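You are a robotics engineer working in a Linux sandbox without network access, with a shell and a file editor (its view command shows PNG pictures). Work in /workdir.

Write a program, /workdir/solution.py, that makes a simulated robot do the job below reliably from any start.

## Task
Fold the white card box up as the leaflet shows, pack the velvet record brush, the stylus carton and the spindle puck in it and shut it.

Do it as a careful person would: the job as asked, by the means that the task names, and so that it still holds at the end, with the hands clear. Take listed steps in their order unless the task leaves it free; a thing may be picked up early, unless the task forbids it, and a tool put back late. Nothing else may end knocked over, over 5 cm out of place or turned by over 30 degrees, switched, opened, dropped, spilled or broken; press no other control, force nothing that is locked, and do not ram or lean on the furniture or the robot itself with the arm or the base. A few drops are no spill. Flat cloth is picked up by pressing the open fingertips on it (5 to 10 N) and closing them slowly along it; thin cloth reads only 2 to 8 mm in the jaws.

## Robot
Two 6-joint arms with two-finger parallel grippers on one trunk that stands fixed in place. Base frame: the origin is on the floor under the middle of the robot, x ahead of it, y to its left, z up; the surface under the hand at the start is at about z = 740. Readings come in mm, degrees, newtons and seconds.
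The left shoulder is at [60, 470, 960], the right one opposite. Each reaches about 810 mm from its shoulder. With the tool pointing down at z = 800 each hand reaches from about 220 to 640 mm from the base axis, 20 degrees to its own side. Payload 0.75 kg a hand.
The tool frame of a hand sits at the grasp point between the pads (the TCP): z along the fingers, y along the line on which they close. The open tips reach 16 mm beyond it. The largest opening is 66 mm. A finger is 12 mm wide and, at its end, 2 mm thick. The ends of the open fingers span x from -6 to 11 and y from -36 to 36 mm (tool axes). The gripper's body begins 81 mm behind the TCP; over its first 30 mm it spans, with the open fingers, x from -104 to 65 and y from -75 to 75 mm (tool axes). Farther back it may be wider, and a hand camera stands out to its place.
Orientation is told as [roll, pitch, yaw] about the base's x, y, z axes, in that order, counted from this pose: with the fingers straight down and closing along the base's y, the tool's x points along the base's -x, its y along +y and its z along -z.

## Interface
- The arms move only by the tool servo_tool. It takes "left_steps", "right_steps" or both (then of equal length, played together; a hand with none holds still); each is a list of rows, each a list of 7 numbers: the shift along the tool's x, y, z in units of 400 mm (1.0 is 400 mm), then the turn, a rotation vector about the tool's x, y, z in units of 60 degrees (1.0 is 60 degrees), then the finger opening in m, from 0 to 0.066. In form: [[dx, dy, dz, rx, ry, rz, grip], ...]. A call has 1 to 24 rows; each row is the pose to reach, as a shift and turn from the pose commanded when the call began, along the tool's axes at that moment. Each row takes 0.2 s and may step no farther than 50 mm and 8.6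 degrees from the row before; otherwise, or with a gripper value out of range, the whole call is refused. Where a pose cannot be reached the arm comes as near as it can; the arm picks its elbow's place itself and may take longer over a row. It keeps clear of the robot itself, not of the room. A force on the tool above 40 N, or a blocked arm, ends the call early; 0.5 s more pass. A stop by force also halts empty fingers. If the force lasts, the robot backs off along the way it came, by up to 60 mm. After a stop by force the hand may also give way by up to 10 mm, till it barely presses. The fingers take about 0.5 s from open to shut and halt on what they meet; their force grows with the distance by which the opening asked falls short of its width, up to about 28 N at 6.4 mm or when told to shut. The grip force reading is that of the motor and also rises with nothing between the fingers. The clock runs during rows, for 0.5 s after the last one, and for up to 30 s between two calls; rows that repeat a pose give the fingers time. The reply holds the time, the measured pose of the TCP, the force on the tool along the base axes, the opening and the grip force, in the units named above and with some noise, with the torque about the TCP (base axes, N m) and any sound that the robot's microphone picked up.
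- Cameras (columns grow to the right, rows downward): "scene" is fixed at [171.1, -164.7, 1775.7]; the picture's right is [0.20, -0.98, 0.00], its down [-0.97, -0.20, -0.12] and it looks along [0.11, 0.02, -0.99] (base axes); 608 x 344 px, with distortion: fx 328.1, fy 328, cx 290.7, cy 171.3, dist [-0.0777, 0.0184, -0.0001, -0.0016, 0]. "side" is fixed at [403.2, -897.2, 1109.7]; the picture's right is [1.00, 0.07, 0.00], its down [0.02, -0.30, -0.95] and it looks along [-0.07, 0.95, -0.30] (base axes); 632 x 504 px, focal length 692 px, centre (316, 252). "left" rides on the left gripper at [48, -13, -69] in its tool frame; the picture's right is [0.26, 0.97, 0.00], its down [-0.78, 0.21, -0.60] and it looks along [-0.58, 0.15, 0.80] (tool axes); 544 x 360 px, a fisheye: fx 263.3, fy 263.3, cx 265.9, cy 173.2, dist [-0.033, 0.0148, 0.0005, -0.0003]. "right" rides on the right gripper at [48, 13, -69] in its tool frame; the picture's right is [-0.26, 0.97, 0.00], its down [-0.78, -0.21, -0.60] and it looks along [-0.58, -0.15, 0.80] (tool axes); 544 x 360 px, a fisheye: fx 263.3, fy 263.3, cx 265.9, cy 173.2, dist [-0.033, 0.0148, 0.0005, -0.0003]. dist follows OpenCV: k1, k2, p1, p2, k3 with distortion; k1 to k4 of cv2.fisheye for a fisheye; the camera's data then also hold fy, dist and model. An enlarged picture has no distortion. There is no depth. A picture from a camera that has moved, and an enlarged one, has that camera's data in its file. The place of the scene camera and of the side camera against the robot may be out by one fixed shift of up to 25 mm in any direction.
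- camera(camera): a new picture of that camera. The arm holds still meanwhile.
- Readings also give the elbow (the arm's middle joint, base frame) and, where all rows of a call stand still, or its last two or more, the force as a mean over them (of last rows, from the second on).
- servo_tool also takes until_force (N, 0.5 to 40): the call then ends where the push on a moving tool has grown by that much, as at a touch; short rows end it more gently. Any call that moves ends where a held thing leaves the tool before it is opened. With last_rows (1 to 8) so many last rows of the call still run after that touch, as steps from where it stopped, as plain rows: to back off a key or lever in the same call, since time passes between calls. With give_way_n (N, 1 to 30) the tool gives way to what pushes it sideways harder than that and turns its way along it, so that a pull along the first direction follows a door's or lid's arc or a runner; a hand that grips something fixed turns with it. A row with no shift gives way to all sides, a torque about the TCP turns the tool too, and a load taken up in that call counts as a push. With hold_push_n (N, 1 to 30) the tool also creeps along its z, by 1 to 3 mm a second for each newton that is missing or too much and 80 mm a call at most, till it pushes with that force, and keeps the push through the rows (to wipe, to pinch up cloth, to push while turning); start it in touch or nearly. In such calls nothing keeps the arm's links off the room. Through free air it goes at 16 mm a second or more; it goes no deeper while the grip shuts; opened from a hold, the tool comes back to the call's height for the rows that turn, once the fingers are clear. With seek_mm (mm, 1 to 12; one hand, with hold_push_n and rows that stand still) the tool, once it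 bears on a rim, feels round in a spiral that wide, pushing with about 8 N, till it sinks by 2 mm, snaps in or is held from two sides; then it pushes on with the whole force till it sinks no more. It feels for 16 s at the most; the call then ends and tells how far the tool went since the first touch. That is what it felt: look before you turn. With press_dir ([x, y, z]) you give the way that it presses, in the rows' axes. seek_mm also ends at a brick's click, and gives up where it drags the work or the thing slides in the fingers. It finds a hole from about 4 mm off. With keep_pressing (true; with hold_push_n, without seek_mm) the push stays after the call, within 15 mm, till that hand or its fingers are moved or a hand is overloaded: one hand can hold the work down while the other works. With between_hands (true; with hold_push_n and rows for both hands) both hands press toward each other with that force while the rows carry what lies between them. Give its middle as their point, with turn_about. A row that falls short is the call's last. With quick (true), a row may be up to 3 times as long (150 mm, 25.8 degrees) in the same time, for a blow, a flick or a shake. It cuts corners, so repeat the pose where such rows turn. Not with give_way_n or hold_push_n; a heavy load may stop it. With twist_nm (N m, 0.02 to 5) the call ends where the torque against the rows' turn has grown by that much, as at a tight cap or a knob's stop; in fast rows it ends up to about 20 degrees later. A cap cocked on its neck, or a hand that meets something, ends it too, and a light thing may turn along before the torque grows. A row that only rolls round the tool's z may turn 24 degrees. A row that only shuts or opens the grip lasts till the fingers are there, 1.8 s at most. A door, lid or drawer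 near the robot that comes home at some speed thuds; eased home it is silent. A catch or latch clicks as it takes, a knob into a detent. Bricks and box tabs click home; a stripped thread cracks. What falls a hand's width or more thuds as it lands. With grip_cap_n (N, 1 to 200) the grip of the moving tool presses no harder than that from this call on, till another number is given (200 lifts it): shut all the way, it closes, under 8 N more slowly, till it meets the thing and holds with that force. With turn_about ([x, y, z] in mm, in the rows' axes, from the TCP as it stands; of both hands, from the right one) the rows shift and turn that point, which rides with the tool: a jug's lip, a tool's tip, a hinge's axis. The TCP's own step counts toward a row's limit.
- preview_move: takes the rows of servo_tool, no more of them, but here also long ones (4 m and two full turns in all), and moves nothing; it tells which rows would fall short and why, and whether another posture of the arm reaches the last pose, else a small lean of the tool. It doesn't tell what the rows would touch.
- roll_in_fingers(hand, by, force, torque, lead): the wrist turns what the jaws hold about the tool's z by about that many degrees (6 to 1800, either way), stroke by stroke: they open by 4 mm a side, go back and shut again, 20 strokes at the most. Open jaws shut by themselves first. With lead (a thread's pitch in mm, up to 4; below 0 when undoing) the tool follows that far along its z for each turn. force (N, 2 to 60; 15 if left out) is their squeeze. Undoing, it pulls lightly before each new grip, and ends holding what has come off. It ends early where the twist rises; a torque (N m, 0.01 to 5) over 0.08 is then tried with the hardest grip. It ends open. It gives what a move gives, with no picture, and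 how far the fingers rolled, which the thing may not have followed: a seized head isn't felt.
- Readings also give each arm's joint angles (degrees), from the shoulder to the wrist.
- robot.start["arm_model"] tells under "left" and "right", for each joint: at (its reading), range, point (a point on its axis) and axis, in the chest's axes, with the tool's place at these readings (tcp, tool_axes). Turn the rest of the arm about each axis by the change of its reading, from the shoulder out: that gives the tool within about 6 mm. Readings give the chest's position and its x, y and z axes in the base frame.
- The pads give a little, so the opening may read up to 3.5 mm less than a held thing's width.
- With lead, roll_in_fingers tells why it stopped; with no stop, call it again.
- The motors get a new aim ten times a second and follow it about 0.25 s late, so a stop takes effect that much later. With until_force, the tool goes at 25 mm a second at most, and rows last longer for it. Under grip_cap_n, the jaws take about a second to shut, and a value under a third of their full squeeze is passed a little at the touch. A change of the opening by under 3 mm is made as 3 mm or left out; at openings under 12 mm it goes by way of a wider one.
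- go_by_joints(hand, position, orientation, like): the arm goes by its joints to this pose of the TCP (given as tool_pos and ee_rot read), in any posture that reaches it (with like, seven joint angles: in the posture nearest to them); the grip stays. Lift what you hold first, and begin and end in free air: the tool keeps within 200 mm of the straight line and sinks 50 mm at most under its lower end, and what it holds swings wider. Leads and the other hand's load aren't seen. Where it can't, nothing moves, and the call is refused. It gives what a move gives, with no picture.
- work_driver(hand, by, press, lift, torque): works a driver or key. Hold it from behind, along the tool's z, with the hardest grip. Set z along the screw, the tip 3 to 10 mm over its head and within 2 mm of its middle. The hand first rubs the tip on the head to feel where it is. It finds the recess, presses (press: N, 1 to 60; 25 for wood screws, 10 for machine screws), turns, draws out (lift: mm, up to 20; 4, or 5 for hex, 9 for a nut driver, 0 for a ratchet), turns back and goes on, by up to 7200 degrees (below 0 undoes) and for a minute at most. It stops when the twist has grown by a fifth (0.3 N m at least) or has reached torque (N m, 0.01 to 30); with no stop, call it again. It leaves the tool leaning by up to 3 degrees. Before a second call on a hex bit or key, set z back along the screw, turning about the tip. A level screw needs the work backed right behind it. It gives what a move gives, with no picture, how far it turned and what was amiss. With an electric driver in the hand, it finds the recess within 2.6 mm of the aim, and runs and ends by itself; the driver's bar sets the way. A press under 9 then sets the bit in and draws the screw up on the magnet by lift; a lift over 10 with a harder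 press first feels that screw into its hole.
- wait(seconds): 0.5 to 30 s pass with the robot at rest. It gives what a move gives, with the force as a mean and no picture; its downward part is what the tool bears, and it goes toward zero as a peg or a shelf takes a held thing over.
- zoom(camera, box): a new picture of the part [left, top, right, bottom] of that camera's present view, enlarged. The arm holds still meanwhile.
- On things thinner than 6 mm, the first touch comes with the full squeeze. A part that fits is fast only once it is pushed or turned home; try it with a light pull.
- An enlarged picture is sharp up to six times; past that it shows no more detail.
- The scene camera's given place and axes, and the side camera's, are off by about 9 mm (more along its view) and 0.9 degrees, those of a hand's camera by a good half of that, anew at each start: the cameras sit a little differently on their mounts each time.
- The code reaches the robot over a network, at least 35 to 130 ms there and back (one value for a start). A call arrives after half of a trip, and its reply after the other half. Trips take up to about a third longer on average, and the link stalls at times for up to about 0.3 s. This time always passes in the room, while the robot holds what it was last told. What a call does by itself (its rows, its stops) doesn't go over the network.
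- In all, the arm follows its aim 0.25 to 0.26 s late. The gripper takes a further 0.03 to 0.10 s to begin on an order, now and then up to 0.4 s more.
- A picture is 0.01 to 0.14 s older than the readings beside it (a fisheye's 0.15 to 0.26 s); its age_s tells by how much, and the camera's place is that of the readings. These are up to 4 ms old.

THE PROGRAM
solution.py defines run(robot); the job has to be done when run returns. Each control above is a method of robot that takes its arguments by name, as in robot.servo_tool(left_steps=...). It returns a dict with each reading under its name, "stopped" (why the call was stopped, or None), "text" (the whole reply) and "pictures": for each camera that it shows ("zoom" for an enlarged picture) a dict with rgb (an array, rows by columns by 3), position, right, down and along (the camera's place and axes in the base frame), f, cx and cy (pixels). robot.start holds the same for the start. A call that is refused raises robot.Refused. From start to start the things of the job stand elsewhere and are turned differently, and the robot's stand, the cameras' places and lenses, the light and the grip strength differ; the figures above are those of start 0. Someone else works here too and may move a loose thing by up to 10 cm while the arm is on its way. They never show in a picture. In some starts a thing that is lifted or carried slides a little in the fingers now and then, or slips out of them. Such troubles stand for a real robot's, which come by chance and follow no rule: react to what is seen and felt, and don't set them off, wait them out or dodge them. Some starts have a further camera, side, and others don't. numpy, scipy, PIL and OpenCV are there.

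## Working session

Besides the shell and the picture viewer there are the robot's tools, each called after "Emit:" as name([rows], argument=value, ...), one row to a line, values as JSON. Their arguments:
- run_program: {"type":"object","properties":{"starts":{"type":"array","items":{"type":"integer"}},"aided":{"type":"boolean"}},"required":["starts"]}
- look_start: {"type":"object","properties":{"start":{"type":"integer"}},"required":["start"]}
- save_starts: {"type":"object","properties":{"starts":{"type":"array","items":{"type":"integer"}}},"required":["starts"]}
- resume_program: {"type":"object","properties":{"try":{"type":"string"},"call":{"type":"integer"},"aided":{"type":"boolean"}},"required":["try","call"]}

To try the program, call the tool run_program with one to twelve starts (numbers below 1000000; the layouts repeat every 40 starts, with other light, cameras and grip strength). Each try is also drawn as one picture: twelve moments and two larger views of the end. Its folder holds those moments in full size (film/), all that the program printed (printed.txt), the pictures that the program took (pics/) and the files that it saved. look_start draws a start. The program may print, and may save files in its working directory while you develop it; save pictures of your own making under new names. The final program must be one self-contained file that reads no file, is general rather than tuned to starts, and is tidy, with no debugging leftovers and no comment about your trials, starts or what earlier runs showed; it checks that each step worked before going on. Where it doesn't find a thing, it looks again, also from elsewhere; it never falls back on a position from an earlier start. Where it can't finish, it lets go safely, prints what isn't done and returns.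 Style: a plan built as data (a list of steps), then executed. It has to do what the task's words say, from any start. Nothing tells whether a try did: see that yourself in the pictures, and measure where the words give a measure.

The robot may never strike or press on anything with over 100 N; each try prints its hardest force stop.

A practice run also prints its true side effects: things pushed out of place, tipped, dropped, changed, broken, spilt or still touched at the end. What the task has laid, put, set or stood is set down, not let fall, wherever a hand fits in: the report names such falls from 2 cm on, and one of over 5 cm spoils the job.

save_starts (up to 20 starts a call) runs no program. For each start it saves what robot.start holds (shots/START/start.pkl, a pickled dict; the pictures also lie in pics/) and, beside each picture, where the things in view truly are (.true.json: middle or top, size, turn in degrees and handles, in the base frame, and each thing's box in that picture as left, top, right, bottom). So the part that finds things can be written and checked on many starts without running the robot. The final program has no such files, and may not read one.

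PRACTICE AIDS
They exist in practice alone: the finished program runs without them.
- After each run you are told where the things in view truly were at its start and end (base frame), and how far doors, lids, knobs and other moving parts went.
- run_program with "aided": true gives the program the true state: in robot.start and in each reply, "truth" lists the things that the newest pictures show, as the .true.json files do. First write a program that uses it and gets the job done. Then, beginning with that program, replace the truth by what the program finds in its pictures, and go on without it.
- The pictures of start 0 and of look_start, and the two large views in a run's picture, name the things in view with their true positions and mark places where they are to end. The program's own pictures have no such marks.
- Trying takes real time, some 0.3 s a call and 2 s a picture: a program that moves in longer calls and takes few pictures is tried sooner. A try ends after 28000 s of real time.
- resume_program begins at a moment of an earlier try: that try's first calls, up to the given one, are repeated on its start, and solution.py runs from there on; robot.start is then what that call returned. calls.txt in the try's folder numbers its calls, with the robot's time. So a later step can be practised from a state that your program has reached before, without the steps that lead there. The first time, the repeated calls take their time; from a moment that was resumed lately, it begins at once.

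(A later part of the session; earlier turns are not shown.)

```bash
cd /workdir && ls && ls src dev && wc -l src/* dev/* && cat mk.sh lg.sh
```

```text
__pycache__
dev
lg.sh
mk.sh
pics
runs
shots
solution.py
src
start0
dev:
an1.py
an2.py
an3.py
an4.py
an5.py
an7.py
an8.py
an9.py
base.py
bot.py
bot2.py
dbg.py
e1.py
e10.py
e11.py
e12.py
e13.py
e14.py
e15.py
e16.py
e2.py
e3.py
e4.py
e5.py
e6.py
e7.py
e8.py
e9.py
flat.py
kin.py
lay.py
mont.py
rect.py
sk.py

src:
a_head.py
b_arm.py
c_box.py
   83 src/a_head.py
  320 src/b_arm.py
   76 src/c_box.py
   16 dev/an1.py
   10 dev/an2.py
   35 dev/an3.py
   12 dev/an4.py
   16 dev/an5.py
   15 dev/an7.py
   26 dev/an8.py
   16 dev/an9.py
   75 dev/base.py
  118 dev/bot.py
   36 dev/bot2.py
   98 dev/dbg.py
   19 dev/e1.py
   25 dev/e10.py
   23 dev/e11.py
   17 dev/e12.py
   10 dev/e13.py
   10 dev/e14.py
   21 dev/e15.py
   18 dev/e16.py
   21 dev/e2.py
   19 dev/e3.py
   13 dev/e4.py
   28 dev/e5.py
   21 dev/e6.py
   17 dev/e7.py
   28 dev/e8.py
   25 dev/e9.py
   42 dev/flat.py
   28 dev/kin.py
   15 dev/lay.py
   28 dev/mont.py
   18 dev/rect.py
   69 dev/sk.py
 1467 total
#!/bin/bash
# usage: [CP=runs/NNN*/cp_x.pkl] mk.sh e11  -> dev build
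cd /workdir; cat src/*.py dev/dbg.py $(for n in "$@"; do echo dev/$n.py; done) > solution.py
if [ -n "$CP" ]; then f=$(ls $CP | tail -1); echo "STATE='$(base64 -w0 $f)'" >> solution.py; python3 -c "import pickle;print('$f call',pickle.load(open('$f','rb'))['n'])"; else echo "STATE=None" >> solution.py; fi
python3 -m py_compile solution.py
#!/bin/bash
cd /workdir; cat $(ls -d runs/* | tail -${1:-1} | head -1)/log.txt
```

```bash
cd /workdir && cat src/a_head.py src/b_arm.py src/c_box.py
```

```text
"""Folds the white card box, packs the brush, the carton and the puck into it and shuts it.

Lengths are in mm, angles in degrees and forces in newtons. The box frame has its origin on the table
under the middle of the box's floor, x toward the right side wall and y toward the lid.
"""
from dataclasses import dataclass, replace

import cv2
import numpy as np
from scipy.spatial.transform import Rotation

HANDS = ("left", "right")
TABLE = 740.0
X, Y, Z = np.eye(3)


class Trouble(Exception):
    """A step that could not be done."""


# ---------------------------------------------------------------- geometry

def unit(v):
    v = np.asarray(v, float)
    return v / np.linalg.norm(v)


def cosd(a):
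    return np.cos(np.radians(a))


def sind(a):
    return np.sin(np.radians(a))


def wrap(a, period=360.0):
    return (a + period / 2) % period - period / 2


def Rx(a):
    c, s = cosd(a), sind(a)
    return np.array([[1, 0, 0], [0, c, -s], [0, s, c]])


def Ry(a):
    c, s = cosd(a), sind(a)
    return np.array([[c, 0, s], [0, 1, 0], [-s, 0, c]])


def Rz(a):
    c, s = cosd(a), sind(a)
    return np.array([[c, -s, 0], [s, c, 0], [0, 0, 1]])


def turn(vector):
    """Rotation matrix of a rotation vector in degrees."""
    return cv2.Rodrigues(np.radians(np.asarray(vector, float)))[0]


def turn_of(R):
    """Rotation vector, in degrees, of a rotation matrix."""
    return np.degrees(Rotation.from_matrix(R).as_rotvec())


@dataclass
class Frame:
    origin: np.ndarray
    axes: np.ndarray

    def __call__(self, *point):
        """Base coordinates of a point, or of an array of points, given in this frame."""
        return np.asarray(point[0] if len(point) == 1 else point, float) @ self.axes.T + self.origin

    def local(self, point):
        return (np.asarray(point, float) - self.origin) @ self.axes

    def child(self, origin, axes):
        return Frame(self(origin), self.axes @ axes)


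def on_table(x, y, yaw):
    return Frame(np.array([x, y, TABLE]), Rz(yaw))


# ---------------------------------------------------------------- the arms

SHOULDER = {"left": np.array([60.0, 470, 960]), "right": np.array([60.0, -470, 960])}
JOINT_SIGN = {"left": np.array([-1.0, 1, 1, -1, 1, -1]), "right": np.ones(6)}
UPPER_ARM, FOREARM, WRIST, ELBOW_BEND = 305.9, 300.0, 199.7, 11.2
JOINT_RANGE = np.array([[-175, 175], [-104, 70], [2, 178], [-175, 175], [-105, 126], [-175, 175.0]])
STIFFNESS = np.array([2.6, 4, 6, 2.7, 2.4, 2])      # N m per degree
DOWN = np.diag([-1.0, 1, -1])                       # the tool at roll, pitch and yaw zero
FLANGE = Ry(90)
TIP = np.array([3.5, 0, 17])                        # middle of the fingers' ends, tool frame
TIP_HALF_WIDTH = 5.0
WIDE = 66.0


def chain(hand, q):
    """Tool position, tool axes, and a point and the axis of each joint."""
    q = np.asarray(q, float) * JOINT_SIGN[hand]
    shoulder = SHOULDER[hand]
    upper = Rz(q[0]) @ Ry(q[1] + ELBOW_BEND)
    elbow = shoulder + upper[:, 2] * UPPER_ARM
    fore = upper @ Ry(q[2] - ELBOW_BEND - 90)
    wrist = elbow + fore[:, 0] * FOREARM
    rolled = fore @ Rx(q[3])
    bent = rolled @ Ry(q[4])
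    R = bent @ Rx(q[5]) @ FLANGE
    points = np.array([shoulder, shoulder, elbow, wrist, wrist, wrist])
    axes = np.array([Z, upper[:, 1], upper[:, 1], fore[:, 0], rolled[:, 1], bent[:, 0]])
    return wrist + R[:, 2] * WRIST, R, points, axes * JOINT_SIGN[hand][:, None]


def forward(hand, q):
    return Frame(*chain(hand, q)[:2])


def inverse(hand, position, R, flipped=False):
    """Joint angles, elbow up, that bring the tool to this pose, or None."""
    w = position - R[:, 2] * WRIST - SHOULDER[hand]
    d = np.linalg.norm(w)
    if not 60 < d < UPPER_ARM + FOREARM - 1:
        return None
    waist = np.degrees(np.arctan2(w[1], w[0]))
    lean = np.degrees(np.arctan2(np.hypot(w[0], w[1]), w[2])
                      - np.arccos((UPPER_ARM ** 2 + d * d - FOREARM ** 2) / (2 * UPPER_ARM * d)))
    bend = 180 - np.degrees(np.arccos((UPPER_ARM ** 2 + FOREARM ** 2 - d * d) / (2 * UPPER_ARM * FOREARM)))
    M = (Rz(waist) @ Ry(lean + bend - 90)).T @ R @ FLANGE.T
    s = -1 if flipped else 1
    wrist = np.degrees([np.arctan2(s * M[1, 0], -s * M[2, 0]), s * np.arccos(np.clip(M[0, 0], -1, 1)),
                        np.arctan2(s * M[0, 1], s * M[0, 2])])
    return np.r_[waist, lean - ELBOW_BEND, bend + ELBOW_BEND, wrist] * JOINT_SIGN[hand]


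def joint_torques(hand, q, point, force):
    """Torques (N m) with which the joints exert a force at a point."""
    _, _, points, axes = chain(hand, q)
    return np.cross(axes, point - points) @ force / 1000


def own_weight(hand, q):
    """Torques (N m) that the arm's weight puts on its joints."""
    _, R, points, axes = chain(hand, q)
    shoulder, elbow, wrist = points[1:4]
    torques = np.zeros(6)
    for at, mass, joints in (((shoulder + elbow) / 2, 0.8, 2), ((elbow + wrist) / 2, 0.7, 3),
                             (wrist + R[:, 2] * 80, 0.9, 6)):
        torques[:joints] -= 9.81e-3 * mass * np.cross(axes, at - points)[:joints, 2]
    return torques


class Slack:
    """How far each soft joint trails its command, by friction and by sag; learnt from free moves."""

    def __init__(self):
        self.terms = np.array([[0.16, 0, 0, 0], [0.55, 0.095, -0.19, 0], [0.25, 0.08, -0.13, 0],
                               [0.2, 0.1, -0.3, 0], [0.26, 0.1, -0.35, 0], [0.18, 0, 0, 0]])
        spread = np.array([[0.04, 0, 0, 0.03], [0.1, 0.015, 0.02, 0.1], [0.07, 0.015, 0.08, 0.15],
                           [0.03, 0.05, 0.1, 0.03], [0.04, 0.05, 0.1, 0.04], [0.03, 0, 0, 0.02]])
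        self.doubt = [np.diag(row ** 2) for row in spread]

    @staticmethod
    def causes(way, weight, load):
        return np.c_[way, way * abs(load), weight, np.ones(6)]

    def __call__(self, way, weight, load):
        return (self.terms * self.causes(way, weight, load)).sum(1)

    def learn(self, joints, way, weight, trail):
        causes = self.causes(way, weight, weight)
        for j in joints:
            gain = self.doubt[j] @ causes[j] / (causes[j] @ self.doubt[j] @ causes[j] + 0.2 ** 2)
            self.terms[j] += gain * np.clip(trail[j] - self.terms[j] @ causes[j], -0.8, 0.8)
            self.doubt[j] -= np.outer(gain, causes[j] @ self.doubt[j])


@dataclass
class Aim:
    """Where a hand is to be.

    point is where the end of one finger (finger: +1 or -1 along the tool's y) or the middle between
    them (0) is to lie, corner which of its corners (+1 or -1 along the tool's x; 0: its middle).
    span is the distance between the fingers, grip the opening asked for, push the force to exert.
    """
    point: np.ndarray
    axes: np.ndarray
    span: float = 0.0
    finger: float = 0.0
    corner: float = 0.0
    grip: float = None
    push: tuple = (0.0, 0.0, 0.0)

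    @property
    def offset(self):
        return TIP + [self.corner * TIP_HALF_WIDTH, self.finger * self.span / 2, 0]

    @property
    def tool(self):
        return Frame(self.point - self.axes @ self.offset, self.axes)

    @property
    def opening(self):
        return self.span if self.grip is None else self.grip

    def moved(self, shift, **changes):
        return replace(self, point=self.point + shift, **changes)

    def seen_as(self, other):
        """The same pose, told by the point of the hand that the other aim uses."""
        same = replace(self, finger=other.finger, corner=other.corner)
        return replace(same, point=self.tool(same.offset))

    def toward(self, other, t):
        start = self.seen_as(other)

        def mix(a, b):
            return np.asarray(a) * (1 - t) + np.asarray(b) * t

        return replace(other, point=mix(start.point, other.point), span=mix(self.span, other.span),
                       axes=self.axes @ turn(turn_of(self.axes.T @ other.axes) * t),
                       grip=mix(self.opening, other.opening), push=mix(self.push, other.push))


class Arm:
    """One arm: its readings, its calibration and what it was last told."""

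    def __init__(self, hand, reply):
        self.hand = hand
        self.offsets = np.zeros(6)      # true joint angles less the readings
        self.mount = np.zeros(6)        # shift and turn of the hand's camera from its nominal place
        self.slack = Slack()
        self.bias = np.zeros(6)         # what the slack misses at this place
        self.way = np.zeros(6)          # the way each joint last moved
        self.read(reply)
        self.rebase(self.opening)

    def read(self, reply):
        hand = self.hand
        coarse = np.array(reply[hand + "_joint angles"], float)[[0, 1, 3, 4, 5, 6]]
        R = Rotation.from_euler("xyz", reply[hand + "_ee_rot"], degrees=True).as_matrix() @ DOWN
        fine = inverse(hand, np.array(reply[hand + "_tool_pos"], float), R, coarse[4] < 0)
        self.q = coarse if fine is None or abs(fine - coarse).max() > 2 else fine
        self.force = np.array(reply[hand + "_wrist_force"], float)
        self.opening = reply[hand + "_opening"]
        self.squeeze = reply[hand + "_finger_force"]

    def rebase(self, grip):
        """Take the measured pose as the commanded one."""
        self.sent, self.goal, self.lead = self.q.copy(), self.q.copy(), np.zeros(6)
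        self.aim = replace(self.now(), grip=grip)

    @property
    def tool(self):
        return forward(self.hand, self.q + self.offsets)

    def now(self, like=None):
        """The measured pose as an aim."""
        aim = Aim(self.tool(TIP), self.tool.axes, self.opening)
        return aim if like is None else aim.seen_as(like)

    def solve(self, aim):
        """Joint readings at which the hand is at the aim, or None."""
        q = inverse(self.hand, aim.tool.origin, aim.axes)
        if q is None:
            return None
        q = q - self.offsets
        return q if ((q > JOINT_RANGE[:, 0] + 4) & (q < JOINT_RANGE[:, 1] - 4)).all() else None

    def command(self, q, aim):
        """Joint angles to ask for so that the soft joints come to rest at q and exert the aim's push."""
        effort = joint_torques(self.hand, q + self.offsets, aim.point, np.asarray(aim.push))
        lead, weight = effort / STIFFNESS, own_weight(self.hand, q)
        self.way = np.clip(self.way + (q + lead - self.goal - self.lead) / 0.12, -1, 1)
        self.goal, self.lead, self.aim = q, lead, aim
        return q + lead + self.slack(self.way, weight, weight - effort) - self.bias

    def adopt(self):
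        """Take the place where the hand has come to rest as its aim, and leave the command as it is."""
        self.aim = replace(self.now(self.aim), span=self.aim.span, grip=self.aim.grip, push=self.aim.push)
        self.bias += self.q - self.goal
        self.goal = self.q.copy()

    def line(self, aims, step, swing):
        """Straight stretches through the aims, as (joint angles, aim) for each row."""
        path, last = [], self.aim
        for aim in aims:
            n = max(np.linalg.norm(aim.point - last.seen_as(aim).point) / step,
                    np.linalg.norm(turn_of(last.axes.T @ aim.axes)) / swing,
                    np.linalg.norm(np.subtract(aim.push, last.push)) / 6, abs(aim.span - last.span) / 14, 1)
            n = int(np.ceil(n - 1e-6))
            path += [last.toward(aim, i / n) for i in range(1, n)] + [aim]
            last = aim
        path = [(self.solve(aim), aim) for aim in path]
        if any(q is None for q, _ in path):
            raise Trouble(f"the {self.hand} hand does not reach {aims[-1].point.round()}")
        return path

    def sweep(self, aims):
        """Like line(), but straight in the joints' angles."""
        path, last = [], self.goal
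        for aim in aims:
            q = self.solve(aim)
            if q is None:
                raise Trouble(f"the {self.hand} hand does not reach {aim.point.round()}")
            n = int(np.ceil(max(abs(q - last) @ [1 / 3, 1 / 3, 1 / 5, 1 / 9, 1 / 9, 1 / 9] / 1.5, 1)))
            path += [(last + (q - last) * i / n, aim) for i in range(1, n + 1)]
            last = q
        return path

    def rows(self, path):
        """Commanded joint angles and openings for a path, in steps that a row may take."""
        out, last = [], self.sent
        for q, aim in path:
            q = self.command(q, aim)
            a, b = forward(self.hand, last), forward(self.hand, q)
            n = int(max(np.linalg.norm(b.origin - a.origin) / 42,
                        np.linalg.norm(turn_of(a.axes.T @ b.axes)) / 7.5)) + 1
            out += [(last + (q - last) * i / n, aim.opening) for i in range(1, n + 1)]
            last = q
        return out


class Arms:
    """Moves the two arms along aims."""

    def __init__(self, robot):
        self.robot = robot
        self.reply = robot.start
        self.arm = {hand: Arm(hand, robot.start) for hand in HANDS}
        self.sounds = []

    def __getitem__(self, hand):
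        return self.arm[hand]

    def take(self, reply):
        self.reply = reply
        for arm in self.arm.values():
            arm.read(reply)

    def anchor(self, hand):
        """Command an absolute pose close by, from which the relative rows can be reckoned."""
        arm = self.arm[hand]
        tool = forward(hand, arm.q)
        position = tool.origin + 4 * Z
        angles = Rotation.from_matrix(tool.axes @ DOWN).as_euler("xyz", degrees=True)
        self.take(self.robot.go_by_joints(hand=hand, position=position.tolist(), orientation=angles.tolist()))
        arm.rebase(arm.aim.opening)
        arm.sent = inverse(hand, position, tool.axes, arm.q[4] < 0)

    def play(self, paths, **options):
        """Run the hands' paths together. Returns whether they ran to their ends."""
        rows = {hand: self.arm[hand].rows(path) for hand, path in paths.items()}
        count = max(map(len, rows.values()))
        for first in range(0, count, 24):
            steps = {}
            for hand, own in rows.items():
                arm = self.arm[hand]
                start, steps[hand + "_steps"] = forward(hand, arm.sent), []
                for i in range(first, min(first + 24, count)):
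                    arm.sent, opening = own[min(i, len(own) - 1)]
                    tool = forward(hand, arm.sent)
                    row = np.r_[start.local(tool.origin) / 400, turn_of(start.axes.T @ tool.axes) / 60,
                                np.clip(opening, 0, WIDE) / 1000]
                    steps[hand + "_steps"].append(row.tolist())
            self.take(self.robot.servo_tool(**steps, **options))
            if self.reply["stopped"]:
                for hand in rows:
                    self.arm[hand].rebase(self.arm[hand].aim.opening)
                return False
        return True

    def move(self, hand, *aims, step=25.0, swing=6.0, rest=1, **options):
        path = self.arm[hand].line(aims, step, swing)
        return self.play({hand: path + path[-1:] * rest}, **options)

    def stay(self, hand, rows=2, **options):
        arm = self.arm[hand]
        return self.play({hand: [(arm.goal, arm.aim)] * rows}, **options)

    def swing_to(self, hand, *aims):
        """A long move through free air."""
        arm = self.arm[hand]
        arm.bias[:] = 0
        path = arm.sweep(aims)
        before = path[-2][0] if len(path) > 1 else arm.goal
        if not self.play({hand: path + path[-1:] * 2}):
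            return False
        arm.slack.learn(np.flatnonzero(abs(arm.goal - before) > 0.12), arm.way, own_weight(hand, arm.q), arm.sent - arm.q)
        return True

    def settle(self, hand, within=1.0, tries=3):
        """Nudge the joints until the hand rests at its aim."""
        arm = self.arm[hand]
        for _ in range(tries):
            if np.linalg.norm(arm.tool(TIP) - arm.aim.tool(TIP)) < within:
                return
            error = arm.goal - arm.q
            off = abs(error) > [0.06, 0.06, 0.08, 0.15, 0.15, 0.3]
            arm.bias -= np.where(off, error, 0) * np.where(np.sign(error) != np.sign(arm.way), 0.7, 0.9)
            arm.way = np.where(off, np.sign(error), arm.way)
            self.stay(hand)



# ---------------------------------------------------------------- the box

CARD = 3.0


@dataclass
class Panel:
    """A panel of the flat blank: its parent, the middle of its crease, the way it points from there."""
    parent: str
    crease: tuple
    heading: float
    outline: list

    @property
    def flat(self):
        """Frame of the crease on the flat blank: x across the panel, y along the crease, z to the inside."""
        return Frame(np.array([*self.crease, CARD / 2]), Rz(self.heading))

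    @property
    def corners(self):
        return self.flat.local([(x, y, CARD / 2) for x, y in self.outline])

    @property
    def length(self):
        return self.corners[:, 0].max()


def mirrored(outline, sx=-1, sy=1):
    return [(sx * x, sy * y) for x, y in outline][::sx * sy]


def both_halves(outline):
    return outline + mirrored(outline)


SIDE = [(86.6, -79.1), (140, -79.1), (140, 79.1), (86.6, 79.1)]
EAR = [(89.8, 78.2), (137.8, 78.2), (137.8, 119), (127.7, 138.6), (89.8, 138.6)]
WING = [(82, 141.5), (92, 143.5), (101, 150), (109, 159), (118, 173.5), (127.3, 191), (127.3, 264.3), (82, 281.4)]
PANELS = {
    "floor": Panel(None, (0, 0), 0, both_halves([(86.6, -81.6), (86.6, 81.6)])),
    "right side": Panel("floor", (86.6, 0), 0, SIDE),
    "left side": Panel("floor", (-86.6, 0), 180, mirrored(SIDE)),
    "right back ear": Panel("right side", (113.8, 78.2), 90, EAR),
    "left back ear": Panel("left side", (-113.8, 78.2), 90, mirrored(EAR)),
    "right front ear": Panel("right side", (113.8, -78.2), -90, mirrored(EAR, 1, -1)),
    "left front ear": Panel("left side", (-113.8, -78.2), -90, mirrored(EAR, -1, -1)),
    "front wall": Panel("floor", (0, -81.6), -90, both_halves([(88, -134.8), (88, -81.6)])),
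    "wall top": Panel("front wall", (0, -134.8), -90, both_halves([(84.2, -141.4), (84.2, -134.8)])),
    "inner wall": Panel("wall top", (0, -141.4), -90, both_halves([(81.2, -193.4), (84, -141.4)])),
    "back wall": Panel("floor", (0, 81.6), 90, both_halves([(87, 81.6), (87, 134.6)])),
    "lid": Panel("back wall", (0, 134.6), 90, both_halves([(82.3, 134.6), (82.3, 288.8)])),
    "right wing": Panel("lid", (82, 228), 0, WING),
    "left wing": Panel("lid", (-82, 228), 180, mirrored(WING)),
    "flap": Panel("lid", (0, 288.8), 90, both_halves([(77.3, 288.8), (65.8, 333.4)])),
}


class Box:
    """Where the box stands and how far each crease is folded."""

    def __init__(self, frame):
        self.frame = frame
        self.angle = {name: 0.0 for name, panel in PANELS.items() if panel.parent}

    def crease(self, name):
        """Frame of a panel's crease, with x where the panel would lie if it were not folded."""
        panel = PANELS[name]
        if not panel.parent:
            return self.frame.child(panel.flat.origin, panel.flat.axes)
        parent = PANELS[panel.parent].flat
        return self.panel(panel.parent).child(parent.local(panel.flat.origin), parent.axes.T @ panel.flat.axes)

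    def panel(self, name):
        return self.crease(name).child(np.zeros(3), Ry(-self.angle.get(name, 0)))
```

```bash
cd /workdir && cat dev/dbg.py dev/sk.py dev/e14.py
```

```text
# ======== DEV ========
import builtins, pickle, json, time
np.set_printoptions(precision=1,suppress=True,linewidth=200)
def print(*a,**k):
    if __name__!='__main__':
        with open('log.txt','a') as f: builtins.print(*a,**k,file=f)
    else: builtins.print(*a,**k)
SHORT={'right side':'RS','left side':'LS','right front ear':'RFE','left front ear':'LFE','right back ear':'RBE','left back ear':'LBE','front wall':'FW','wall top':'WT','inner wall':'IW','back wall':'BW','lid':'LID','right lid wing':'RW','left lid wing':'LW','lid flap':'FL'}
TRUTH={}
def tru(r,only=None,quiet=False):
    o={}
    for t in r.get('truth',[]):
        n=t['name'].replace('white card box ','')
        if n in SHORT: o[SHORT[n]]=t['now']
        elif n=='white card box': o['box']=tuple(int(v) for v in (*t['centre'],t['yaw'],t['tilt']))
        elif 'centre' in t: TRUTH[n]=t
    new={k:v for k,v in o.items() if (k=='box' and v!=TRUTH.get(k)) or (k!='box' and abs(v-TRUTH.get(k,0))>.35) or k in (only or ())}
    TRUTH.update(new if not quiet else o)
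    if not quiet: print(' |',' '.join(f'{k}={v}' for k,v in new.items()))
    return TRUTH
OFF8={'left':[-1.11,-0.3,0.04,2.84,0.3,-2.88],'right':[0.68,-0.72,1.15,-0.36,-2.83,0.07]}
KNOWN=set(); STRICT=True
_take=Arms.take
def take(s,r):
    _take(s,r)
    if r.get('stopped'):
        print('STOPPED',r['stopped'])
        if 'limit' in r['stopped'] and STRICT: raise SystemExit
    if not KNOWN: KNOWN.update(s.robot.start.keys())
    for k in r:
        if k not in KNOWN and 'so far' not in k and 'mean' not in k and 'joints allow' not in k and 'stop' not in k: print('!!',k,str(r[k])[:300])
Arms.take=take
def show(A,h,tag,F=None,only=None):
    a=A[h]; n=a.now(a.aim); F=F or Frame(np.zeros(3),np.eye(3))
    print(f"{tag} {h[0]}",F.local(n.point),'err',F.axes.T@(n.point-a.aim.point),'F',(F.axes.T@a.force).round().astype(int),'op',a.opening,a.squeeze,end=''); tru(A.reply,only)
def distort(pic,P):
    x=P[:,0]/P[:,2]; y=P[:,1]/P[:,2]; m=pic.get('model')
    if m=='fisheye':
        r=np.hypot(P[:,0],P[:,1])+1e-9; t=np.arctan2(r,P[:,2]); k=pic['dist']
        td=t*(1+k[0]*t**2+k[1]*t**4+k[2]*t**6+k[3]*t**8); x=P[:,0]/r*td; y=P[:,1]/r*td
    elif m:
        k1,k2,p1,p2,k3=pic['dist']; r2=x*x+y*y; f=1+k1*r2+k2*r2**2+k3*r2**3
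        x,y=x*f+2*p1*x*y+p2*(r2+2*x*x),y*f+p1*(r2+2*y*y)+2*p2*x*y
    return np.c_[pic['f']*x+pic['cx'],pic.get('fy',pic['f'])*y+pic['cy']]
PICS={}
def peek(A,c,pt,size):
    if c not in PICS: PICS[c]=A.robot.camera(camera=c)['pictures'][c]
    pic=PICS[c]; R=np.array([pic['right'],pic['down'],pic['along']],float).T; P=(np.array([pt],float)-pic['position'])@R
    uv=distort(pic,P)[0]; H,W=pic['rgb'].shape[:2]; w=size*pic['f']/P[0,2]/2; h=w*H/W
    u=np.clip(uv[0],w,W-w); v=np.clip(uv[1],h,H-h)
    r=A.robot.zoom(camera=c,box=[int(b) for b in (u-w,v-h,u+w,v+h)]); tru(r,quiet=True); return r
def begin(robot,off=OFF8):
    A=Arms(robot); tru(robot.start,quiet=True)
    for h in HANDS:
        A[h].offsets=np.array(off[h],float); A.anchor(h)
    return A
LONG={'RW':'right wing','LW':'left wing','FL':'flap',**{v:k for k,v in SHORT.items() if v not in('RW','LW','FL')}}
ABBR={v:k for k,v in LONG.items()}
RAW={}
def truebox(A,box=None):
    """box model from the truth"""
    r=A.robot.camera(camera='scene'); tru(r,quiet=True); b=TRUTH['box']
    box=box or Box(None); box.frame=on_table(b[0],b[1],b[3])
    for k,n in LONG.items(): box.angle[n]=TRUTH.get(k,0.)
    P=[];Q=[]
    for t in r['truth']:
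        n=t['name'].replace('white card box ','')
        if n in SHORT and 'pivot' in t and SHORT[n] not in('RW','LW'):
            P.append(box.frame.local(box.crease(LONG[SHORT[n]]).origin)[:2]); Q.append(t['pivot'][:2])
    P=np.array(P+[[0,0]]);Q=np.array(Q+[b[:2]],float); p=P-P.mean(0); q=Q-Q.mean(0)
    yaw=np.degrees(np.arctan2((p[:,0]*q[:,1]-p[:,1]*q[:,0]).sum(),(p*q).sum())); c=Q.mean(0)-Rz(yaw)[:2,:2]@P.mean(0)
    box.frame=on_table(*c,yaw); return box
class Counted:
    def __init__(s,robot,n=0): s.r=robot; s.n=n; s.start=robot.start; s.Refused=robot.Refused
    def __getattr__(s,k):
        if k in('r','n'): raise AttributeError(k)
        f=getattr(s.r,k)
        def g(**kw):
            out=f(**kw); s.n+=1; return out
        return g
def checkpoint(A,name,**extra):
    robot=A.robot; reply=A.reply; A.robot=None; A.reply=None
    st=dict(n=robot.n,arms={h:dict(vars(A[h]),aim=vars(A[h].aim),slack=vars(A[h].slack)) for h in HANDS},truth=dict(TRUTH),extra=extra)
    A.robot=robot; A.reply=reply
    pickle.dump(st,open(f'cp_{name}.pkl','wb')); print(f'== checkpoint {name} call {robot.n} t={reply["time_s"]}')
def start(robot):
    if STATE is None: return begin(Counted(robot)),{}
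    import base64
    st=pickle.loads(base64.b64decode(STATE)); A=Arms(Counted(robot,st['n'])); TRUTH.update(st['truth'])
    for h in HANDS:
        vars(A[h]).update(st['arms'][h]); A[h].aim=Aim(**A[h].aim); sl=Slack(); vars(sl).update(A[h].slack); A[h].slack=sl
    return A,st['extra']
def holdat(A,h,p,az,tilt,f=20):
    R=Rz(az)@Ry(-tilt)@DOWN; a=Aim(p,R,0,0,float(np.clip(-R[2,0]*30,-1,1)))
    A.swing_to(h,a.moved(Z*110)); A.move(h,a.moved(Z*10)); A.settle(h); A.move(h,a,a.moved(0,push=(0,0,-f)),step=3); show(A,h,'hold'); A[h].adopt()
def unhold(A,h,up=110):
    a=A[h].aim; A.move(h,a.moved(0,push=(0,0,0)),a.moved(Z*up,push=(0,0,0)))
def across(H,u,z,roll,span,lean=0,flip=1,finger=-1,v=0,**k):
    """hand straddling crease H; finger -1 inner, +1 outer; z from the crease axis"""
    R=H.axes@Ry(-roll)@Rx(lean)@Rz(-90*flip)@DOWN
    corner=float(np.clip(-R[2,0]*30,-1,1))
    return Aim(H(u,v,z),R,span,finger*flip,corner,**k)
def edge_in_hand(L,th,d,roll):
    e=np.array([L*cosd(th)+d,L*sind(th)-1.5])
    return e@[cosd(roll),sind(roll)],e@[-sind(roll),cosd(roll)]
def stuck(L,th0,d,roll0,roll):
    h=edge_in_hand(L,th0,d,roll0)[1]
    th=roll+np.degrees(np.arcsin(np.clip((h+d*sind(roll)+1.5*cosd(roll))/L,-1,1)))
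    return th,edge_in_hand(L,th,d,roll)[0]+1.5*sind(th-roll)-0.07*max(h,0)
def span_for(L,th,d,roll):
    if th-roll<90:
        w,h=edge_in_hand(L,th,d,roll); return w+1.5*sind(th-roll)-0.07*max(h,0)
    return (1.5+d*sind(th)+1.5*cosd(th))/sind(th-roll)
def stroke(A,h,H,name,th0,roll,goal=None,dmax=40,press=20,v=0,**k):
    a=A[h]; L=PANELS[name].length; P0=(0,0,-press); P=H.axes@[-2,0,-press]; r0=-2.7 if th0<8 else 0
    d=min(66-L*cosd(th0)-1.5*sind(th0)-(4.5 if th0<8 else 3.5),dmax)
    G=lambda *x,**kk: across(H,*x,v=v,**k,**kk); N=[ABBR[name]]
    A.move(h,G(-d,12,r0,66),G(-d,6,r0,66),step=20); A.settle(h)
    A.move(h,G(-d,1.5,r0,66),G(-d,1.5,r0,66,push=P0),step=3); show(A,h,'press',H); a.adopt()
    u,v,z=H.local(a.aim.point); d=-u; w=stuck(L,th0,d,r0,r0)[1]
    cap,short=(10,8) if th0<8 else (7,5)
    A.move(h,G(u,z,r0,w,grip=w-short,push=P),grip_cap_n=cap,rest=3); show(A,h,'closed',H,N)
    rolls=np.arange(r0,roll+.01,(roll-r0)/np.ceil((roll-r0)/3))[1:]
    path=[]
    for r in rolls:
        th,w=stuck(L,th0,d,r0,r); path.append(G(u,z+1.2*sind(r),r,w,grip=w-short,push=P-Z*cap*sind(r)*.7))
    z+=1.2*sind(roll); ok=A.move(h,*path,grip_cap_n=cap,rest=3); show(A,h,f'rolled {th:.0f} w {w:.0f}',H,N)
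    if goal and ok:
        w1=span_for(L,goal,d,roll)
        A.move(h,*[G(u,z,roll,x,grip=x-4,push=P) for x in np.linspace(w,w1,int((w-w1)/4)+2)[1:]],grip_cap_n=16,rest=3); show(A,h,f'shut w {w1:.0f}',H,N)
        A.stay(h,10); show(A,h,f'dwell',H,N); w=w1
    if ok: A.move(h,*[G(u,z,roll,x,push=P0) for x in np.linspace(w,66,int((66-w)/6)+2)[1:]],G(u,z,roll,66),G(u,z+4,roll-6,66),G(u+2,z+8,0,66),grip_cap_n=200)
    else: A.move(h,a.aim.moved(Z*5,span=66,grip=66),G(u+2,z+8,0,66),grip_cap_n=200)
    show(A,h,'let go',H,N); a.bias[:]=0
def fold(A,h,box,name,goal,**k):
    truebox(A,box); H=box.crease(name); L=PANELS[name].length
    A.swing_to(h,across(H,-8,95,0,66,**k))
    for n in range(5):
        th0=max(TRUTH.get(ABBR[name],0),0)
        last=th0>=30
        stroke(A,h,H,name,th0,28 if th0<8 else 45,goal if last else None,**k)
        truebox(A,box); H=box.crease(name); print('  box',box.frame.origin[:2],round(turn_of(box.frame.axes)[2],1))
        if last: break
    A.move(h,across(H,-33,15,0,66,**k),across(H,-33,95,0,66,**k)); show(A,h,'rest',H,[ABBR[name]])
def drag(A,h,p,q):
    holdat(A,h,p,-45,0,14); a=A[h].aim; A.move(h,a.moved(q-p,push=unit(q-p)*6-Z*14),step=5); show(A,h,'dragged'); unhold(A,h)
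def shift_item(A,h,name,to):
    t=TRUTH[name]; c=np.array([*t['centre'][:2],TABLE+4]); yaw=wrap(t['yaw'],180) if 'puck' not in name else 0
    a=Aim(c,Rz(yaw)@DOWN,60); A.swing_to(h,a.moved(Z*90)); A.move(h,a.moved(Z*25)); A.settle(h); A.move(h,a,step=8)
    A.move(h,a.moved(0,grip=0),grip_cap_n=7,rest=6); show(A,h,'grip'); b=replace(a,point=np.array([*to,TABLE+4]),grip=0)
    A.move(h,a.moved(Z*12,grip=0),b.moved(Z*12),b,step=15); A.move(h,b.moved(0,grip=60),b.moved(0,grip=60),b.moved(Z*90,grip=60),grip_cap_n=200)
def ear(A,h,box,sx,sy,goal=152,lean=20,z=14):
    name=('right' if sx>0 else 'left')+(' back' if sy>0 else ' front')+' ear'; N=[ABBR[name],'RS' if sx>0 else 'LS']; B=box.frame
    R=B.axes@Rx(-sy*lean)@Rz(90*sy)@DOWN
    G=lambda x,y,w,z=z: Aim(B(sx*x,sy*y,z),R,w,sx*sy,1)
    O=lambda x,y,w,z=z: Aim(B(sx*x,sy*y,z),R,w,-sx*sy,1)
    arc=lambda p,r=44: (89-r*sind(p)+1.5*cosd(p),78.2+r*cosd(p)+1.5*sind(p))
    A.swing_to(h,O(108,120,45,85)); A.move(h,O(108,120,45),step=15); A.settle(h,1.5); show(A,h,'beside',B,N)
    A.move(h,*[O(*arc(p),45) for p in(0,20,40)],step=8); show(A,h,'a',B,N)
    A.move(h,*[O(*arc(p),45) for p in(60,80,103)],step=8); show(A,h,'b',B,N)
    x,y=arc(103)
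    A.move(h,O(x+5,y,10),G(x-5,86,10),G(x-3,88,40),G(x-1,88,66),step=8); show(A,h,'c',B,N)
    A.move(h,*[G(*arc(p),66) for p in(100,120)],step=8); show(A,h,'d',B,N)
    w=1.5+40*np.tan(np.radians(180-goal))+1.7
    A.move(h,G(53,48,48),G(57,42,36),G(88.5-w,38,w),step=4,rest=6,grip_cap_n=10); show(A,h,f'squeezed {w:.0f}',B,N)
    A.move(h,G(53,48,52),G(47,65,66),G(47,98,66),G(47,105,66,85),step=10); show(A,h,'done',B,N)
def run(robot):
    A,_=start(robot); box=truebox(A)
    holdat(A,'left',box.frame(0,55,3),-80,22,16); truebox(A,box)
    ear(A,'right',box,1,-1); A.robot.camera(camera='right')
    ear(A,'right',box,-1,-1); A.robot.camera(camera='right')
    unhold(A,'left'); A.swing_to('left',Aim(box.frame(0,200,150),DOWN,66)); truebox(A,box); checkpoint(A,'fe')
    holdat(A,'right',box.frame(0,-115,3),80,22,16); truebox(A,box)
    ear(A,'left',box,1,1); A.robot.camera(camera='left')
    ear(A,'left',box,-1,1); A.robot.camera(camera='left')
    unhold(A,'right'); truebox(A,box); checkpoint(A,'be'); peek(A,'side',box.frame(0,0,20),400)
```

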